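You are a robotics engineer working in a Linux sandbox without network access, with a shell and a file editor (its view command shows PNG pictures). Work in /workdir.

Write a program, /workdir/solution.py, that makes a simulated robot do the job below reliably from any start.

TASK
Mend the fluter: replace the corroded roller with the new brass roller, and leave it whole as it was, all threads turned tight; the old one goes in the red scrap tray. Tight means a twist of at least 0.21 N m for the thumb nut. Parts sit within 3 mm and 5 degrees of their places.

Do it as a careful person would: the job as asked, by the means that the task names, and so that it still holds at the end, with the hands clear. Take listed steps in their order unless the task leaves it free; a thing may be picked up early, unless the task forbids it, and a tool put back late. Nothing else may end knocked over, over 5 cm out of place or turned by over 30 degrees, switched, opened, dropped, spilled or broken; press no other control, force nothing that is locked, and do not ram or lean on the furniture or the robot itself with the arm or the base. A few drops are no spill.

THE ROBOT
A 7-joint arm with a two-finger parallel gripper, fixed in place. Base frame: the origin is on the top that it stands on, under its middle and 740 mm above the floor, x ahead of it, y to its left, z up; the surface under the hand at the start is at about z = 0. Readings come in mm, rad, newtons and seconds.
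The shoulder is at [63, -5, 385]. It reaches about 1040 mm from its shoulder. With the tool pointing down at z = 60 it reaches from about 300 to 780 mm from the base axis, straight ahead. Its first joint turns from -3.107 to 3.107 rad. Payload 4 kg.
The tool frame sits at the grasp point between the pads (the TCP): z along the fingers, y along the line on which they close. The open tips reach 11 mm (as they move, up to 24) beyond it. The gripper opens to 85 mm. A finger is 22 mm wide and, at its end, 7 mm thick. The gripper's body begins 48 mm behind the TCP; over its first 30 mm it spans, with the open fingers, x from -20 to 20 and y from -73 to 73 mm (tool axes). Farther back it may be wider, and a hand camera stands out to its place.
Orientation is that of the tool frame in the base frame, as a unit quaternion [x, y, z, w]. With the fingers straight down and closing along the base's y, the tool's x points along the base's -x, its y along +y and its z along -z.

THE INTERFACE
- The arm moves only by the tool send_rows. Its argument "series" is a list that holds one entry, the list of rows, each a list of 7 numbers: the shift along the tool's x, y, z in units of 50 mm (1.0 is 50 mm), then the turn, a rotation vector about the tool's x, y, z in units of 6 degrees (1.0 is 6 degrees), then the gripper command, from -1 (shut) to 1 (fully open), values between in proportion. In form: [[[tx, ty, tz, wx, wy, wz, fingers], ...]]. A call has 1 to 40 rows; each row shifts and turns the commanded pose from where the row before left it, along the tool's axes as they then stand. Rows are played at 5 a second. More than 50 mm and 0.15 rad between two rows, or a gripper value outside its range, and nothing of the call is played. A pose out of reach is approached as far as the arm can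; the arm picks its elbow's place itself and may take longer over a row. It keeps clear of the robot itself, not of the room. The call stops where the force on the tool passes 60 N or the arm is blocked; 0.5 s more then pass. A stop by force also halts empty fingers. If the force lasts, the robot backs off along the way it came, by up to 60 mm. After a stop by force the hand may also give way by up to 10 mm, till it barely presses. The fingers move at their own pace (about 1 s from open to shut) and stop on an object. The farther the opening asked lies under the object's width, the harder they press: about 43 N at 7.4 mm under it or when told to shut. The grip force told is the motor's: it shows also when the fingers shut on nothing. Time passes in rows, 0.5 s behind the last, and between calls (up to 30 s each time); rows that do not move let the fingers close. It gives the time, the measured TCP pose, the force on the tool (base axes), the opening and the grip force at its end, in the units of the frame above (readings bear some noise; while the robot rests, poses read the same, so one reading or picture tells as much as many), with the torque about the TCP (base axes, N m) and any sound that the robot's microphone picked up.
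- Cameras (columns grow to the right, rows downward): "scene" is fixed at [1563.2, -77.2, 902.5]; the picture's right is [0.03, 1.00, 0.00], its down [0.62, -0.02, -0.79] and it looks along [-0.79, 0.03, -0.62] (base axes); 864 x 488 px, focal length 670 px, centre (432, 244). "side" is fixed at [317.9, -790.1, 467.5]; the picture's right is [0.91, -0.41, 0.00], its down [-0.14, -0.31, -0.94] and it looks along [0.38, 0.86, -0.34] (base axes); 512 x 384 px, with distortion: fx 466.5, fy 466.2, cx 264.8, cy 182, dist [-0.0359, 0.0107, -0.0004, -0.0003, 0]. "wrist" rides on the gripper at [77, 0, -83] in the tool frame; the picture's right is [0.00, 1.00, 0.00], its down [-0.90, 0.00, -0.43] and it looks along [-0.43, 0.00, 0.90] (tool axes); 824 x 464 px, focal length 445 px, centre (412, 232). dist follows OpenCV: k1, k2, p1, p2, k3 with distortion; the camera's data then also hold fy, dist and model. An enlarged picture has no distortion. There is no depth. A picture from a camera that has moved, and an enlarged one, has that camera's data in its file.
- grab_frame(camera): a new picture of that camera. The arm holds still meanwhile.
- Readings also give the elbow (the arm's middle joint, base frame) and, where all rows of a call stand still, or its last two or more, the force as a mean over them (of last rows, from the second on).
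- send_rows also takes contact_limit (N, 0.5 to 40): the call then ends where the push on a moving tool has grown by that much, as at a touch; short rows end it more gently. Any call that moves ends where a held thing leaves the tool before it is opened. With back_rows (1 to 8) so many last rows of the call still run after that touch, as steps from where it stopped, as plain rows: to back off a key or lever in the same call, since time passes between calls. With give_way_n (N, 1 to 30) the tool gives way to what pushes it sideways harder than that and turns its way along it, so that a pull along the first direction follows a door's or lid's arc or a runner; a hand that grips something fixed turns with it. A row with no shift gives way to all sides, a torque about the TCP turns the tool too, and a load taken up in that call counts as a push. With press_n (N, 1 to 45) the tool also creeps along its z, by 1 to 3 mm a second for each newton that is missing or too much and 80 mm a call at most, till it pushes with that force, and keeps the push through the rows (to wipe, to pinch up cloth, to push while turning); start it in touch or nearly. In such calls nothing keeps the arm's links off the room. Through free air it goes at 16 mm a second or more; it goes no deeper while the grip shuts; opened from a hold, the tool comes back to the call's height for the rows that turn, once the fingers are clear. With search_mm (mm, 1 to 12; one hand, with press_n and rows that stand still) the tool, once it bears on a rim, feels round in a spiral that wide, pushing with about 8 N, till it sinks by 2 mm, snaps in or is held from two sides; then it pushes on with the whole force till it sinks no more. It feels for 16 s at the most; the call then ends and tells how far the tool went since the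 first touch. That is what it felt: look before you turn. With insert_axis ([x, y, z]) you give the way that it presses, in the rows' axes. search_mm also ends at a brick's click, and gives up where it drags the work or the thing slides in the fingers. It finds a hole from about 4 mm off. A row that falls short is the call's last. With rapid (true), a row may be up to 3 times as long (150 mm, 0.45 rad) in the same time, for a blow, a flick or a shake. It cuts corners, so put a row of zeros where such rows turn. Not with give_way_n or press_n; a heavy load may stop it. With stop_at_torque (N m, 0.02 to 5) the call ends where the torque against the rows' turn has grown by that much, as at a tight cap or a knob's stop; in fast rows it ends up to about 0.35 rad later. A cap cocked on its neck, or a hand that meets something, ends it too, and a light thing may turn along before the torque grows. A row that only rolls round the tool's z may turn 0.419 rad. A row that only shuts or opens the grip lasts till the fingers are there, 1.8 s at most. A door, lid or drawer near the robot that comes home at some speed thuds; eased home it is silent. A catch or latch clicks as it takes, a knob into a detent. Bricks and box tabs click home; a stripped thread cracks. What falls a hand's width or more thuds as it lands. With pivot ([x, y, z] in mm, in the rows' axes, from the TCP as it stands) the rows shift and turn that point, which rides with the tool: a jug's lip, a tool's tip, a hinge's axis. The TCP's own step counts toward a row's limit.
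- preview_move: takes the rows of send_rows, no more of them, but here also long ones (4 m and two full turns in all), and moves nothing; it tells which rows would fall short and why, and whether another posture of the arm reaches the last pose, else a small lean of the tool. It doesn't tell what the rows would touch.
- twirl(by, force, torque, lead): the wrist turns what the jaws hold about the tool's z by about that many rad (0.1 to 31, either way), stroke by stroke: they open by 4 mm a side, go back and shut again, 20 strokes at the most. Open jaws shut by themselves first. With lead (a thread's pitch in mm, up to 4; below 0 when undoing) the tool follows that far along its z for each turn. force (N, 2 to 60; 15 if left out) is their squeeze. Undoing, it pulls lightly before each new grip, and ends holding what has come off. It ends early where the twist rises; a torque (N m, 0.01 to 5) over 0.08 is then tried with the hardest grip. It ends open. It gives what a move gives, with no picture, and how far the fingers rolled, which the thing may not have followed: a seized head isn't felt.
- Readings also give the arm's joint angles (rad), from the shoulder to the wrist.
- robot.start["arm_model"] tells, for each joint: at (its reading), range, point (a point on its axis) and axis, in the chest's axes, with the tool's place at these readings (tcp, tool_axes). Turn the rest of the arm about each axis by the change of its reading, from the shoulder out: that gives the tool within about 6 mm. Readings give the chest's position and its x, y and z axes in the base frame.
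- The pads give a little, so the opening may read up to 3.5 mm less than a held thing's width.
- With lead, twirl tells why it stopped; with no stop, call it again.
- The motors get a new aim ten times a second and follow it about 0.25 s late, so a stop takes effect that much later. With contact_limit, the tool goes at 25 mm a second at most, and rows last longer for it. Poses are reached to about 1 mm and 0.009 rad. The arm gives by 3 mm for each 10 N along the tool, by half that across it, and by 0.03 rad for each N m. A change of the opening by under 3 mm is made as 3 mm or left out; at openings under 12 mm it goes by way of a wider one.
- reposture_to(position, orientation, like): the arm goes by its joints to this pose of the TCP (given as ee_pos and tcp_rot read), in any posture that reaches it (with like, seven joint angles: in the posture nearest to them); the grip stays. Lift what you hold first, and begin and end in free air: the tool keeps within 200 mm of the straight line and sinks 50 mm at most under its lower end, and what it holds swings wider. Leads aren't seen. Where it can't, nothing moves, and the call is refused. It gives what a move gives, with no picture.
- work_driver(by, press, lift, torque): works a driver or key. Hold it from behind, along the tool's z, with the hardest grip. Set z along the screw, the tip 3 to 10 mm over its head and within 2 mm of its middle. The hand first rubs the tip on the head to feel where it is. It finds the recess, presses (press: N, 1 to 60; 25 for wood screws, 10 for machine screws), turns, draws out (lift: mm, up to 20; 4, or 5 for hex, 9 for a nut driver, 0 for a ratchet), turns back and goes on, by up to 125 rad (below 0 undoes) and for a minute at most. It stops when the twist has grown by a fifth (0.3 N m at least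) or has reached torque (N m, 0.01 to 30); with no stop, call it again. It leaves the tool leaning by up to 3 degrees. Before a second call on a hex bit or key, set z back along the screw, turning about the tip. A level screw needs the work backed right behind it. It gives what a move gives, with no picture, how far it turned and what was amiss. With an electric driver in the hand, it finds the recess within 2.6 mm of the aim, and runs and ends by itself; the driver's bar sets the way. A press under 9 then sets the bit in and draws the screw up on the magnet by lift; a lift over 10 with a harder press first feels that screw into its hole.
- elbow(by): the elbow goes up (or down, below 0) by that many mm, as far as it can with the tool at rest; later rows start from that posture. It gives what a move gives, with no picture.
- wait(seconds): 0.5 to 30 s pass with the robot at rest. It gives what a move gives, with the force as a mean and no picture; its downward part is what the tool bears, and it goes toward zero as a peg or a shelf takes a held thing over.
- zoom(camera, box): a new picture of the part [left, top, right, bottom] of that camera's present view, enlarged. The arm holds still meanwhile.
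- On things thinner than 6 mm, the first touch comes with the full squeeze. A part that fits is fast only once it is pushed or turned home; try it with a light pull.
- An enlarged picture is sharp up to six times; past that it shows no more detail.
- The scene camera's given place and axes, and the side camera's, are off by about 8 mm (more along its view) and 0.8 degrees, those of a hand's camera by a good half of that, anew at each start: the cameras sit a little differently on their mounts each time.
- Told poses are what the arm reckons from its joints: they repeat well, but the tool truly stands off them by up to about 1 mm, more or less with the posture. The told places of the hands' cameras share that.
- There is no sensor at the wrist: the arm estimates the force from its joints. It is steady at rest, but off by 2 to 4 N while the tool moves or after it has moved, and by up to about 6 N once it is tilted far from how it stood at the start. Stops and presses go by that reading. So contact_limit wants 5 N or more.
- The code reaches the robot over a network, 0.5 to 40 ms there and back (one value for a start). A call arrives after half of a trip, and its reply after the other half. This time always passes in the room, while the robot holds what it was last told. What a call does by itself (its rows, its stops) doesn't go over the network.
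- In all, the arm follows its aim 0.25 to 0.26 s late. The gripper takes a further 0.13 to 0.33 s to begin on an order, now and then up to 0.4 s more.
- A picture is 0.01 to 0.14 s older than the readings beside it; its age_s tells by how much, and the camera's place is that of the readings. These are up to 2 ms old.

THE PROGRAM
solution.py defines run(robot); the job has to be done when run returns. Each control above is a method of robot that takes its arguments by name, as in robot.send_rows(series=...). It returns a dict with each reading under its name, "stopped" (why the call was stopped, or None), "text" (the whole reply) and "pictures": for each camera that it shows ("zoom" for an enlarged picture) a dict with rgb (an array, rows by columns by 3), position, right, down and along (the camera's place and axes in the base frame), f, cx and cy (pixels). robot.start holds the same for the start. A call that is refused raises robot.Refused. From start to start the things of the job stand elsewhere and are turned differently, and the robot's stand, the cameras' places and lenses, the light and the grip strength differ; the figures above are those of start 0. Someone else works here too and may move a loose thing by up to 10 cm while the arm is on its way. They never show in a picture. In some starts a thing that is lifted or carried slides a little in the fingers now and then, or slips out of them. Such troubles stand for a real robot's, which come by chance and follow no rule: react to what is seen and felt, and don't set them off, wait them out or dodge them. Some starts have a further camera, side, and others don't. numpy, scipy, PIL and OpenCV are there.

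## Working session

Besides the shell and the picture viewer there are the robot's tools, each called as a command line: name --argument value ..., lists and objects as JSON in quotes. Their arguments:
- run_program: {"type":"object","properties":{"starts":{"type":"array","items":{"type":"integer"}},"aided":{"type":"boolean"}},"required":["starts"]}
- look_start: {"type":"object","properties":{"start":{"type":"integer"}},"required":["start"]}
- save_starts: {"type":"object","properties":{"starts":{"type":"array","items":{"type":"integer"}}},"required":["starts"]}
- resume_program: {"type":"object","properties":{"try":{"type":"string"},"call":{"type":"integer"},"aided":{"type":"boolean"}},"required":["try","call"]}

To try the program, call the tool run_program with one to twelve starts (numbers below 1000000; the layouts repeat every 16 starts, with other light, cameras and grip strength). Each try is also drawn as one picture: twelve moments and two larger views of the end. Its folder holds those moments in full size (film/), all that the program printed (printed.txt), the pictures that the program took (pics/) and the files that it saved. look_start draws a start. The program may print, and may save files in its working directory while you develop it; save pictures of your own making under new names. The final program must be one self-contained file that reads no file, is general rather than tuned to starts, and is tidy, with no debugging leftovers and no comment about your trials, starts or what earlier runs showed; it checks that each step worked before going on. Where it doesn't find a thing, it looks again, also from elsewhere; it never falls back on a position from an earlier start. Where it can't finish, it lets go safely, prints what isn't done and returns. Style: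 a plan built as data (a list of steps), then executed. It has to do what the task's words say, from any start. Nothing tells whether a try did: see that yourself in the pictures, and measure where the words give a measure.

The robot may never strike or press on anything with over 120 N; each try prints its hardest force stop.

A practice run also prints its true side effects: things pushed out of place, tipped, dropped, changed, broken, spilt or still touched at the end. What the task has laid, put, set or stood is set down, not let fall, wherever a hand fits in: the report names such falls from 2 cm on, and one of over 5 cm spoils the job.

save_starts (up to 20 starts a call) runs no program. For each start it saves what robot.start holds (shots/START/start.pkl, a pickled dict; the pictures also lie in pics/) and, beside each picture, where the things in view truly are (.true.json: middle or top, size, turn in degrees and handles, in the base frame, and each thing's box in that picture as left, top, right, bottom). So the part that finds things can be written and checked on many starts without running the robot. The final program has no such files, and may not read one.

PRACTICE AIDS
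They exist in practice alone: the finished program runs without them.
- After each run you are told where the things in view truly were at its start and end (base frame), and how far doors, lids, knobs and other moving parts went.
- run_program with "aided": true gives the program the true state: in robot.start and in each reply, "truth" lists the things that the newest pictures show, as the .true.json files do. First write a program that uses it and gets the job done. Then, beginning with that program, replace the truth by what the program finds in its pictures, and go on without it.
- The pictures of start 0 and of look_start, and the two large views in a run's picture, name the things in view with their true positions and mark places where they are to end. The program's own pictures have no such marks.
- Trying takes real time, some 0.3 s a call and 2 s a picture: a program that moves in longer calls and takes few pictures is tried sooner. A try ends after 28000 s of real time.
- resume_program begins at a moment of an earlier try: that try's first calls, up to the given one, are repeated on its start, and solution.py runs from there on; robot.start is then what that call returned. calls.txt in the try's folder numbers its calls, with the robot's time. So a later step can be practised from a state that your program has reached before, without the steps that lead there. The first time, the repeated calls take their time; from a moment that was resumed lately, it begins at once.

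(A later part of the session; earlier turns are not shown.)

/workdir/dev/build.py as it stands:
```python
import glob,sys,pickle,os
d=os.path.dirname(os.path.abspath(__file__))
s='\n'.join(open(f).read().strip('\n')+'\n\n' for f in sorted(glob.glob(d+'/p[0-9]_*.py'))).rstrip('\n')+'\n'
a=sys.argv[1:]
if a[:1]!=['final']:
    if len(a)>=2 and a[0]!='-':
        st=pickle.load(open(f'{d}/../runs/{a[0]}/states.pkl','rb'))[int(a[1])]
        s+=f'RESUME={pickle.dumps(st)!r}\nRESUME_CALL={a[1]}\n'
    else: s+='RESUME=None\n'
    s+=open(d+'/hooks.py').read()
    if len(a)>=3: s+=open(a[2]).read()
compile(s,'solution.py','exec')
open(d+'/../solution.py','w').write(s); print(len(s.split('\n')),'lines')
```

View /tmp/mA.png

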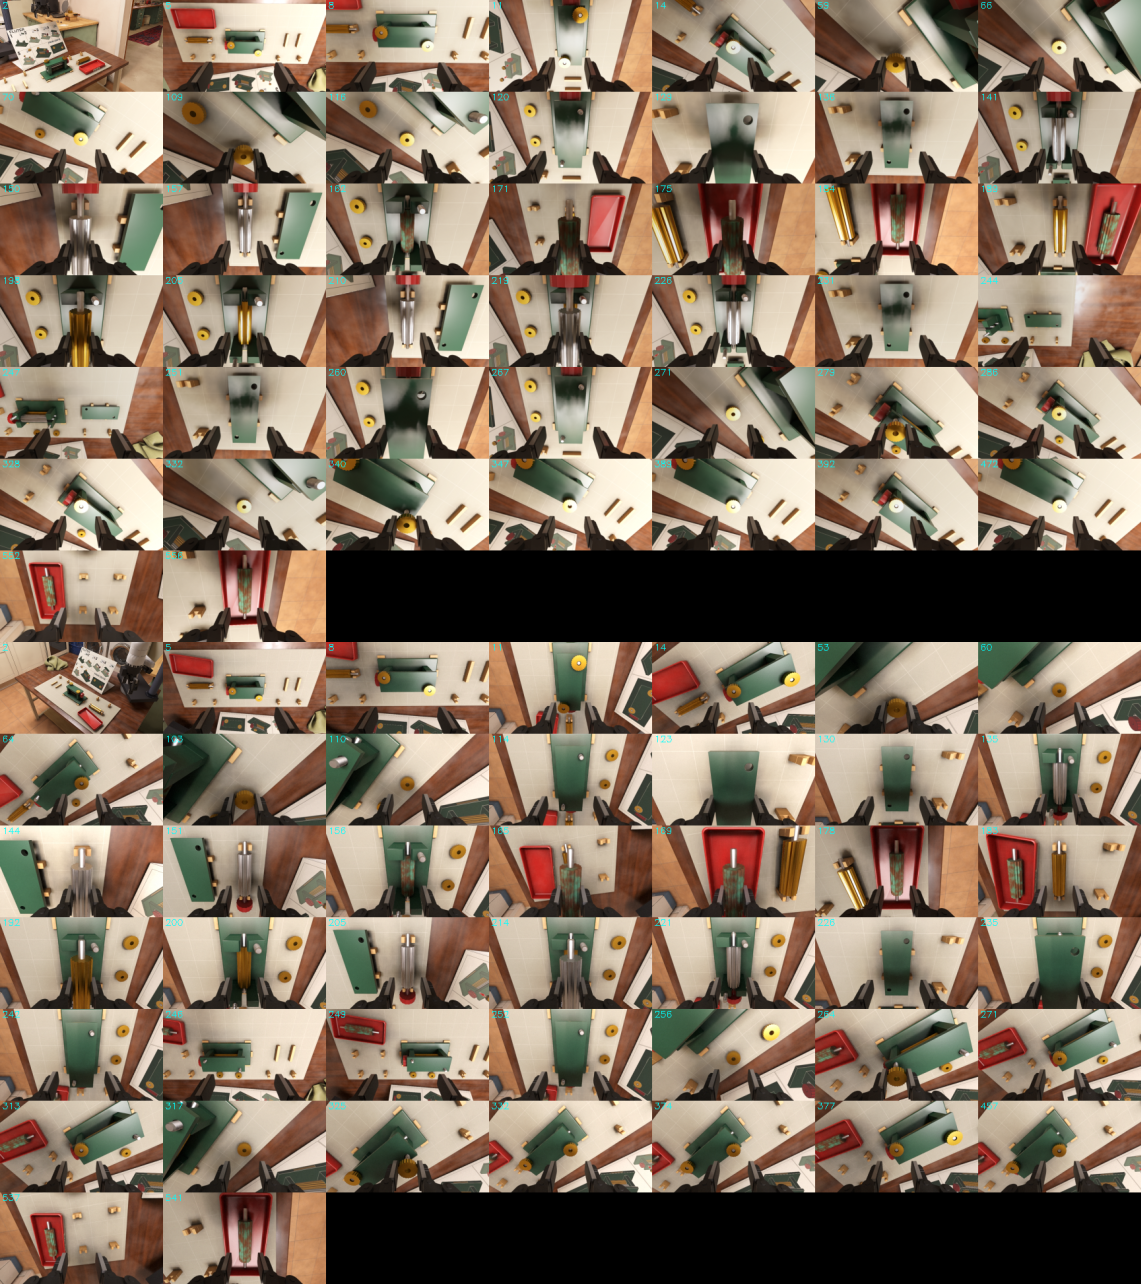

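View /tmp/mB.png

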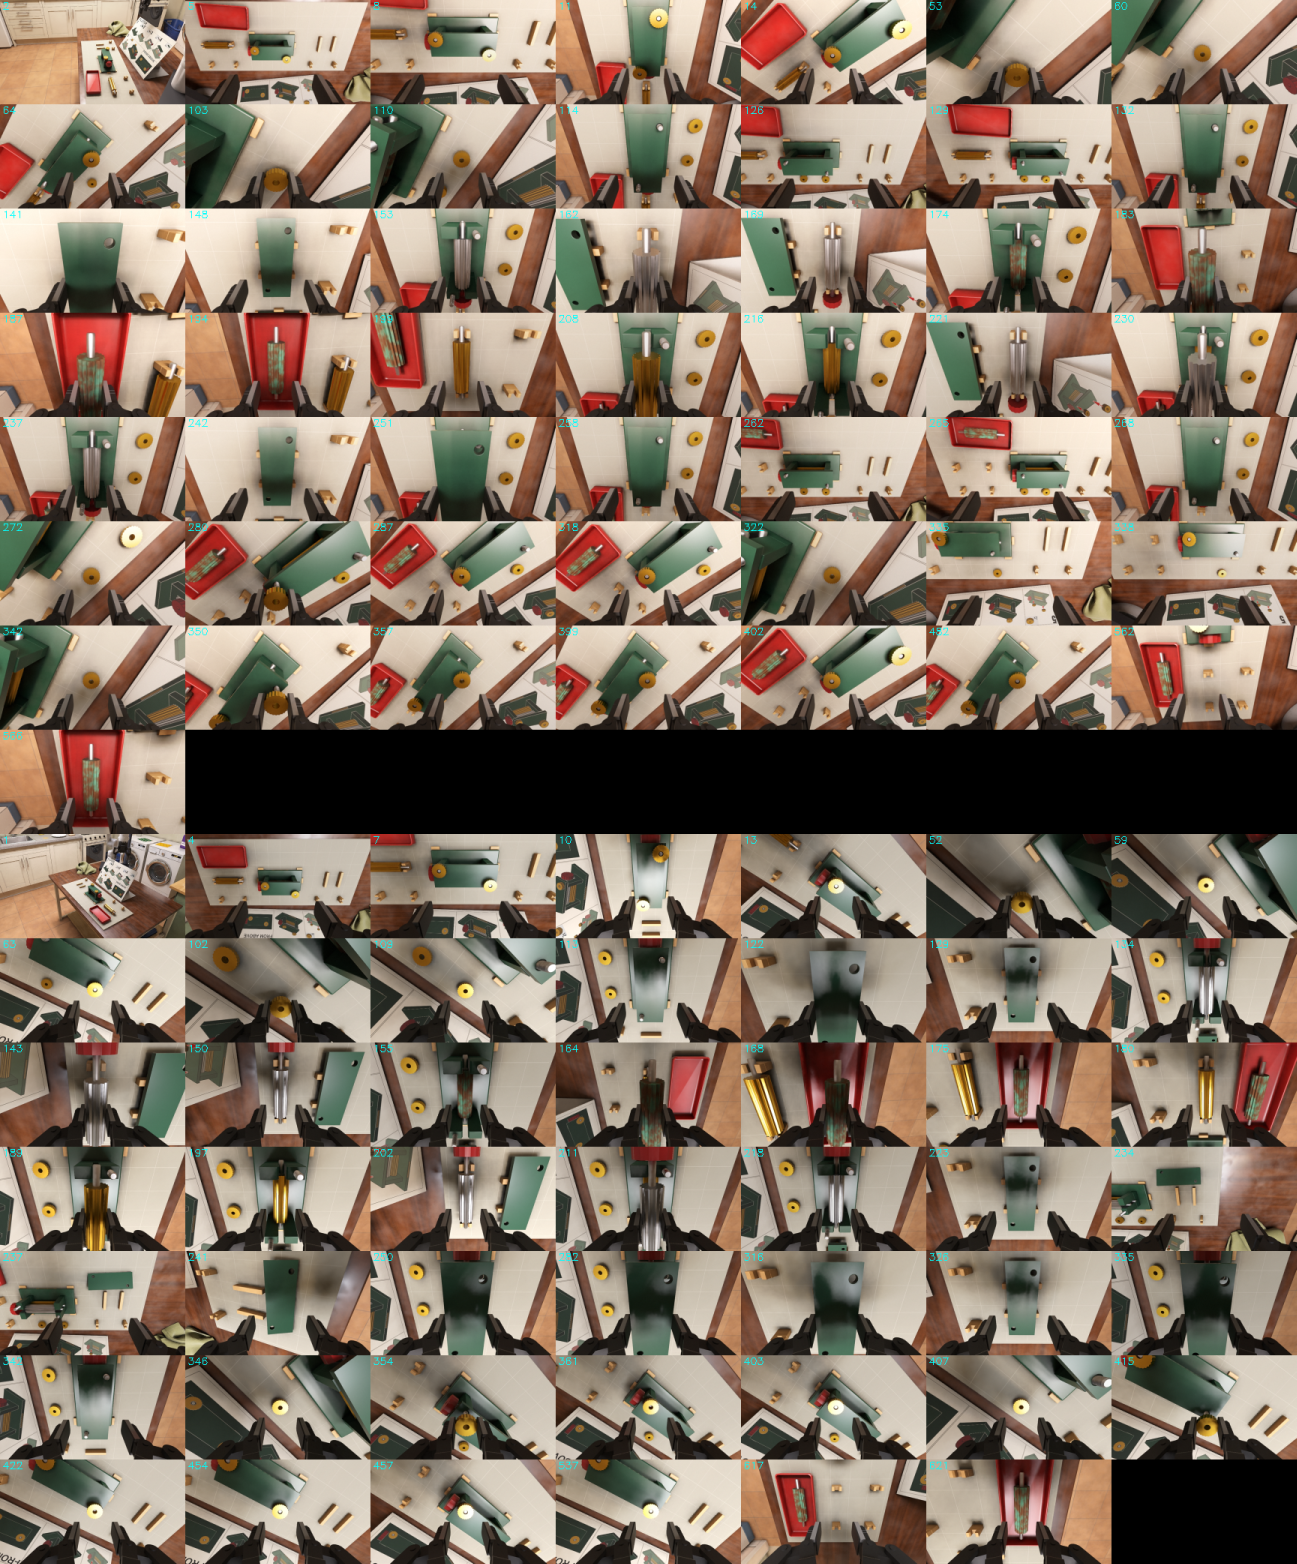

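View /tmp/mC.png

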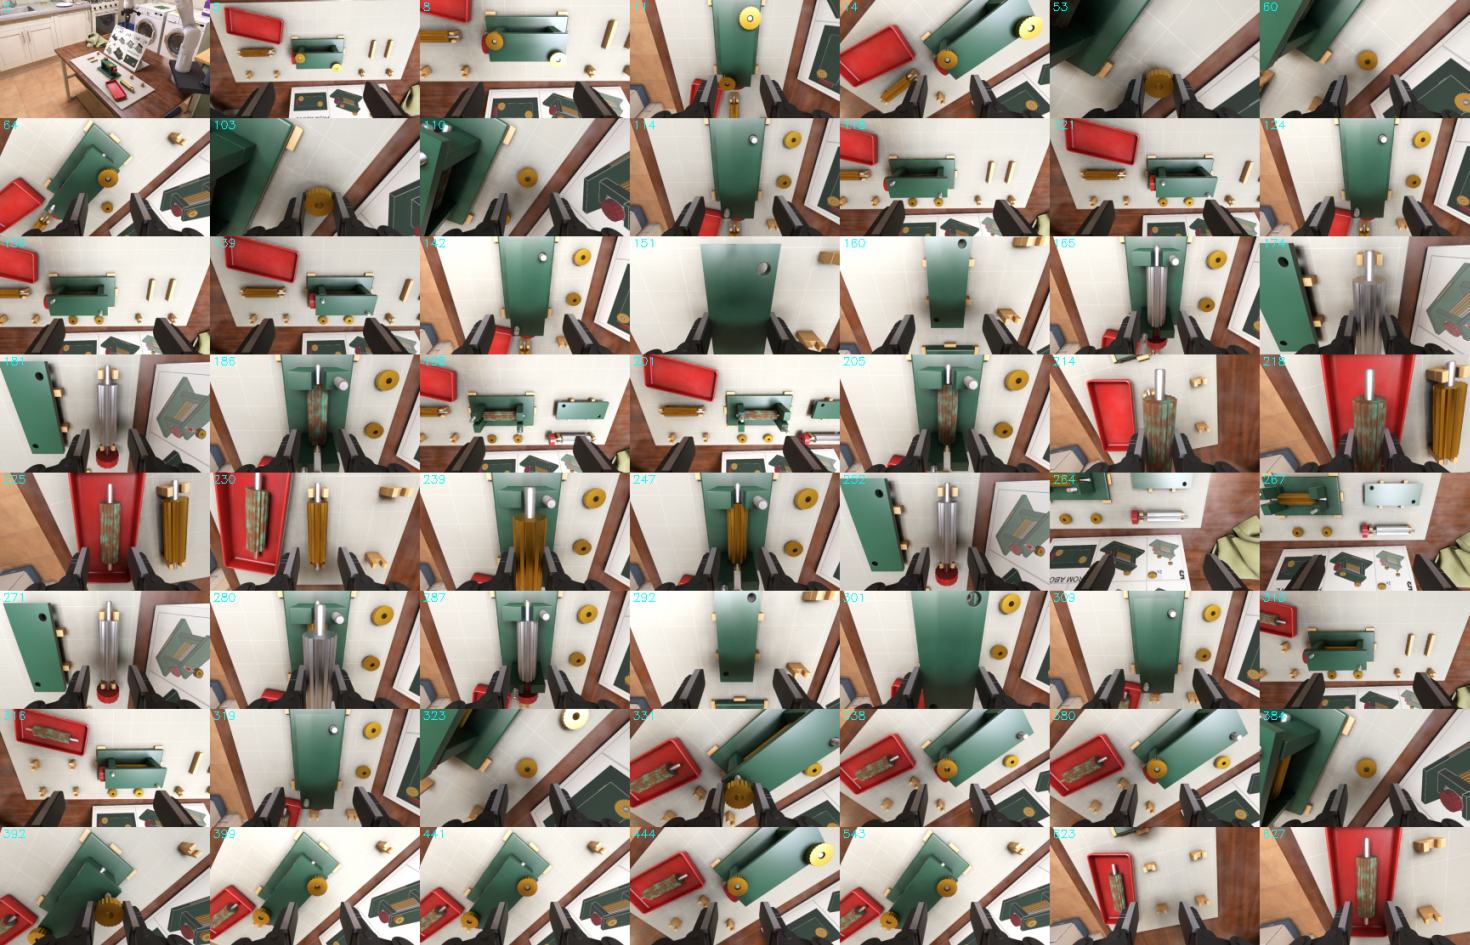

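resume_program --try "049_start90" --call 629 --aided true

```text
start 90: the program ran to its end; ended at 1280 s after 140 calls; force stops 0; side effects: none; picture: runs/050_start90/film.png
truly, at the start (base frame, mm): new brass roller middle [446.0, 156.0, 33.0], turned 135.0 degrees; top roller middle [594.0, -1.0, 72.0], turned 135.0 degrees; green yoke middle [601.0, -7.0, 88.0], turned 135.0 degrees; thumb nut middle [628.0, -58.0, 106.0], turned 135.0 degrees; thumb nut middle [574.0, 44.0, 106.0], turned 135.0 degrees; corroded roller middle [601.0, -7.0, 46.0], turned 135.0 degrees; red scrap tray top [522.0, 210.0, 13.0], turned 121.0 degrees; fluter leaflet middle [479.0, -261.0, 133.0], turned 137.0 degrees; fluter frame middle [601.0, -7.0, 60.0], turned 135.0 degrees; fluter work board middle [612.0, 4.0, 20.0], turned 135.0 degrees
truly, at the end (base frame, mm): new brass roller middle [602.0, -8.0, 46.0], turned 135.0 degrees; top roller middle [595.0, 1.0, 72.0], turned 134.0 degrees; green yoke middle [602.0, -6.0, 88.0], turned 135.0 degrees; thumb nut middle [629.0, -58.0, 106.0], turned 99.0 degrees; thumb nut middle [575.0, 44.0, 106.0], turned 104.0 degrees; corroded roller middle [519.0, 207.0, 26.0], turned 121.0 degrees; red scrap tray top [522.0, 210.0, 13.0], turned 121.0 degrees; fluter frame middle [602.0, -7.0, 60.0], turned 135.0 degrees; fluter work board middle [612.0, 4.0, 20.0], turned 135.0 degrees; red scrap tray middle [522.0, 210.0, 22.0], turned 121.0 degrees; fluter leaflet middle [479.0, -261.0, 133.0], turned 137.0 degrees
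knob-side nut left at (104.0, 106.0)
  mean 0.27 grip 36 yaw (104.0, 106.0) | 0.27 0.27 0.09 0.33 0.35 0.21 0.21 0.18 0.12 0.28 0.43 0.44 0.45 0.33 0.21 0.12 []
  mean 0.33 grip 36 yaw (104.0, 106.0) | 0.23 0.25 0.53 0.53 0.47 0.45 0.26 0.11 0.03 0.46 0.58 0.16 0.42 0.34 0.33 0.17 []
far nut left at (102.0, 106.0)
  mean 0.27 grip 36 yaw (101.0, 106.0) | 0.44 0.53 -0.03 0.32 0.18 0.14 0.10 0.45 0.55 0.50 0.24 0.28 0.15 0.17 0.06 0.09 []
  mean 0.33 grip 36 yaw (99.0, 106.0) | 0.31 0.58 0.48 0.35 0.26 0.21 0.25 0.17 0.42 0.54 0.32 0.43 0.21 0.25 0.26 0.10 []
```

resume_program --try "049_start83" --call 568 --aided true

```text
start 83: the program ran to its end; ended at 1222 s after 140 calls; force stops 0; side effects: none; picture: runs/051_start83/film.png
truly, at the start (base frame, mm): new brass roller middle [375.0, 156.0, 33.0], turned 135.0 degrees; top roller middle [523.0, -1.0, 72.0], turned 135.0 degrees; green yoke middle [530.0, -7.0, 88.0], turned 135.0 degrees; thumb nut middle [557.0, -58.0, 106.0], turned 135.0 degrees; thumb nut middle [503.0, 44.0, 106.0], turned 135.0 degrees; corroded roller middle [530.0, -7.0, 46.0], turned 135.0 degrees; red scrap tray top [487.0, 200.0, 13.0], turned 131.0 degrees; fluter leaflet middle [360.0, -240.0, 133.0], turned 142.0 degrees
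truly, at the end (base frame, mm): new brass roller middle [531.0, -7.0, 46.0], turned 135.0 degrees; top roller middle [523.0, 2.0, 72.0], turned 135.0 degrees; green yoke middle [530.0, -5.0, 88.0], turned 135.0 degrees; thumb nut middle [557.0, -57.0, 106.0], turned 103.0 degrees; thumb nut middle [504.0, 45.0, 106.0], turned 96.0 degrees; corroded roller middle [489.0, 201.0, 26.0], turned 131.0 degrees; red scrap tray top [487.0, 201.0, 13.0], turned 131.0 degrees; fluter frame middle [531.0, -6.0, 60.0], turned 135.0 degrees; fluter work board middle [541.0, 4.0, 20.0], turned 135.0 degrees; red scrap tray middle [487.0, 201.0, 22.0], turned 131.0 degrees
knob-side nut left at (99.0, 106.0)
  mean 0.29 grip 35 yaw (97.0, 106.0) | 0.13 -0.01 0.23 0.43 0.53 0.46 0.30 0.28 0.33 0.20 0.10 0.24 0.50 0.47 0.22 0.20 []
  mean 0.27 grip 35 yaw (96.0, 106.0) | 0.07 0.21 0.21 0.34 0.44 0.48 0.25 0.19 0.23 0.13 0.13 0.20 0.40 0.56 0.13 0.30 []
far nut left at (106.0, 106.0)
  mean 0.26 grip 34 yaw (105.0, 106.0) | 0.44 0.28 0.23 0.13 0.20 -0.04 0.32 0.44 0.42 0.39 0.26 0.10 0.19 0.16 0.32 0.34 []
  mean 0.25 grip 34 yaw (103.0, 106.0) | 0.49 0.38 0.31 0.20 0.24 0.09 0.21 0.41 0.44 0.34 0.24 -0.12 0.15 0.17 0.17 0.33 []
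```

```bash
cd /workdir; python3 dev/build.py final; cmp solution.py runs/049_start90/solution.py && echo "final restored, same as tried"
```

```text
1832 lines
final restored, same as tried
```

```bash
cd /workdir; cmp solution.py dev/final_049.py && echo identical; grep -nE "truth|open\(|pickle|imwrite|RESUME|TODO|debug|trial" solution.py; grep -n "print(" solution.py; grep -n "^def run\|^PLAN\|^import\|^from" solution.py; python3 -c "import ast;ast.parse(open('solution.py').read());print('parses')"; tail -36 solution.py
```

```text
identical
1768:                print("The %s bears a twist of %.2f N m." % (name, min(borne)))
1827:            print("Stopped: %s. Not done:" % trouble)
1829:                print("  %s %s" % (action.__name__, ": ".join(things)))
1831:    print("The fluter is mended, and the corroded roller lies in the scrap tray.")
3:import copy
4:from collections import namedtuple
5:from contextlib import suppress
6:from functools import lru_cache
7:from itertools import product
9:import cv2
10:import numpy as np
11:from scipy.spatial.transform import Rotation
1798:PLAN = [
1821:def run(robot):
parses
# ----------------------------------------------------------------------------------------------

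PLAN = [
    (Job.survey,),
    (Job.unscrew, "knob-side nut"),
    (Job.move, "knob-side nut", "knob-side mat"),
    (Job.unscrew, "far nut"),
    (Job.move, "far nut", "far mat"),
    (Job.move, "yoke", "bars"),
    (Job.move, "top roller", "left cradle"),
    (Job.move, "corroded roller", "scrap tray"),
    (Job.move, "brass roller", "lower bearings"),
    (Job.move, "top roller", "upper bearings"),
    (Job.move, "yoke", "top of the frame"),
    (Job.move, "knob-side nut", "knob-side stud"),
    (Job.tighten, "knob-side nut", "knob-side stud"),
    (Job.move, "far nut", "far stud"),
    (Job.tighten, "far nut", "far stud"),
    (Job.prove_tight, "knob-side nut"),
    (Job.prove_tight, "far nut"),
    (Job.confirm, "corroded roller", "scrap tray"),
    (Job.withdraw,),
]


def run(robot):
    job = Job(robot)
    for number, step in enumerate(PLAN):
        trouble = job.attempt(*step)
        if trouble is not None:
            job.attempt(Job.recover)
            print("Stopped: %s. Not done:" % trouble)
            for action, *things in PLAN[number:]:
                print("  %s %s" % (action.__name__, ": ".join(things)))
            return
    print("The fluter is mended, and the corroded roller lies in the scrap tray.")
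```

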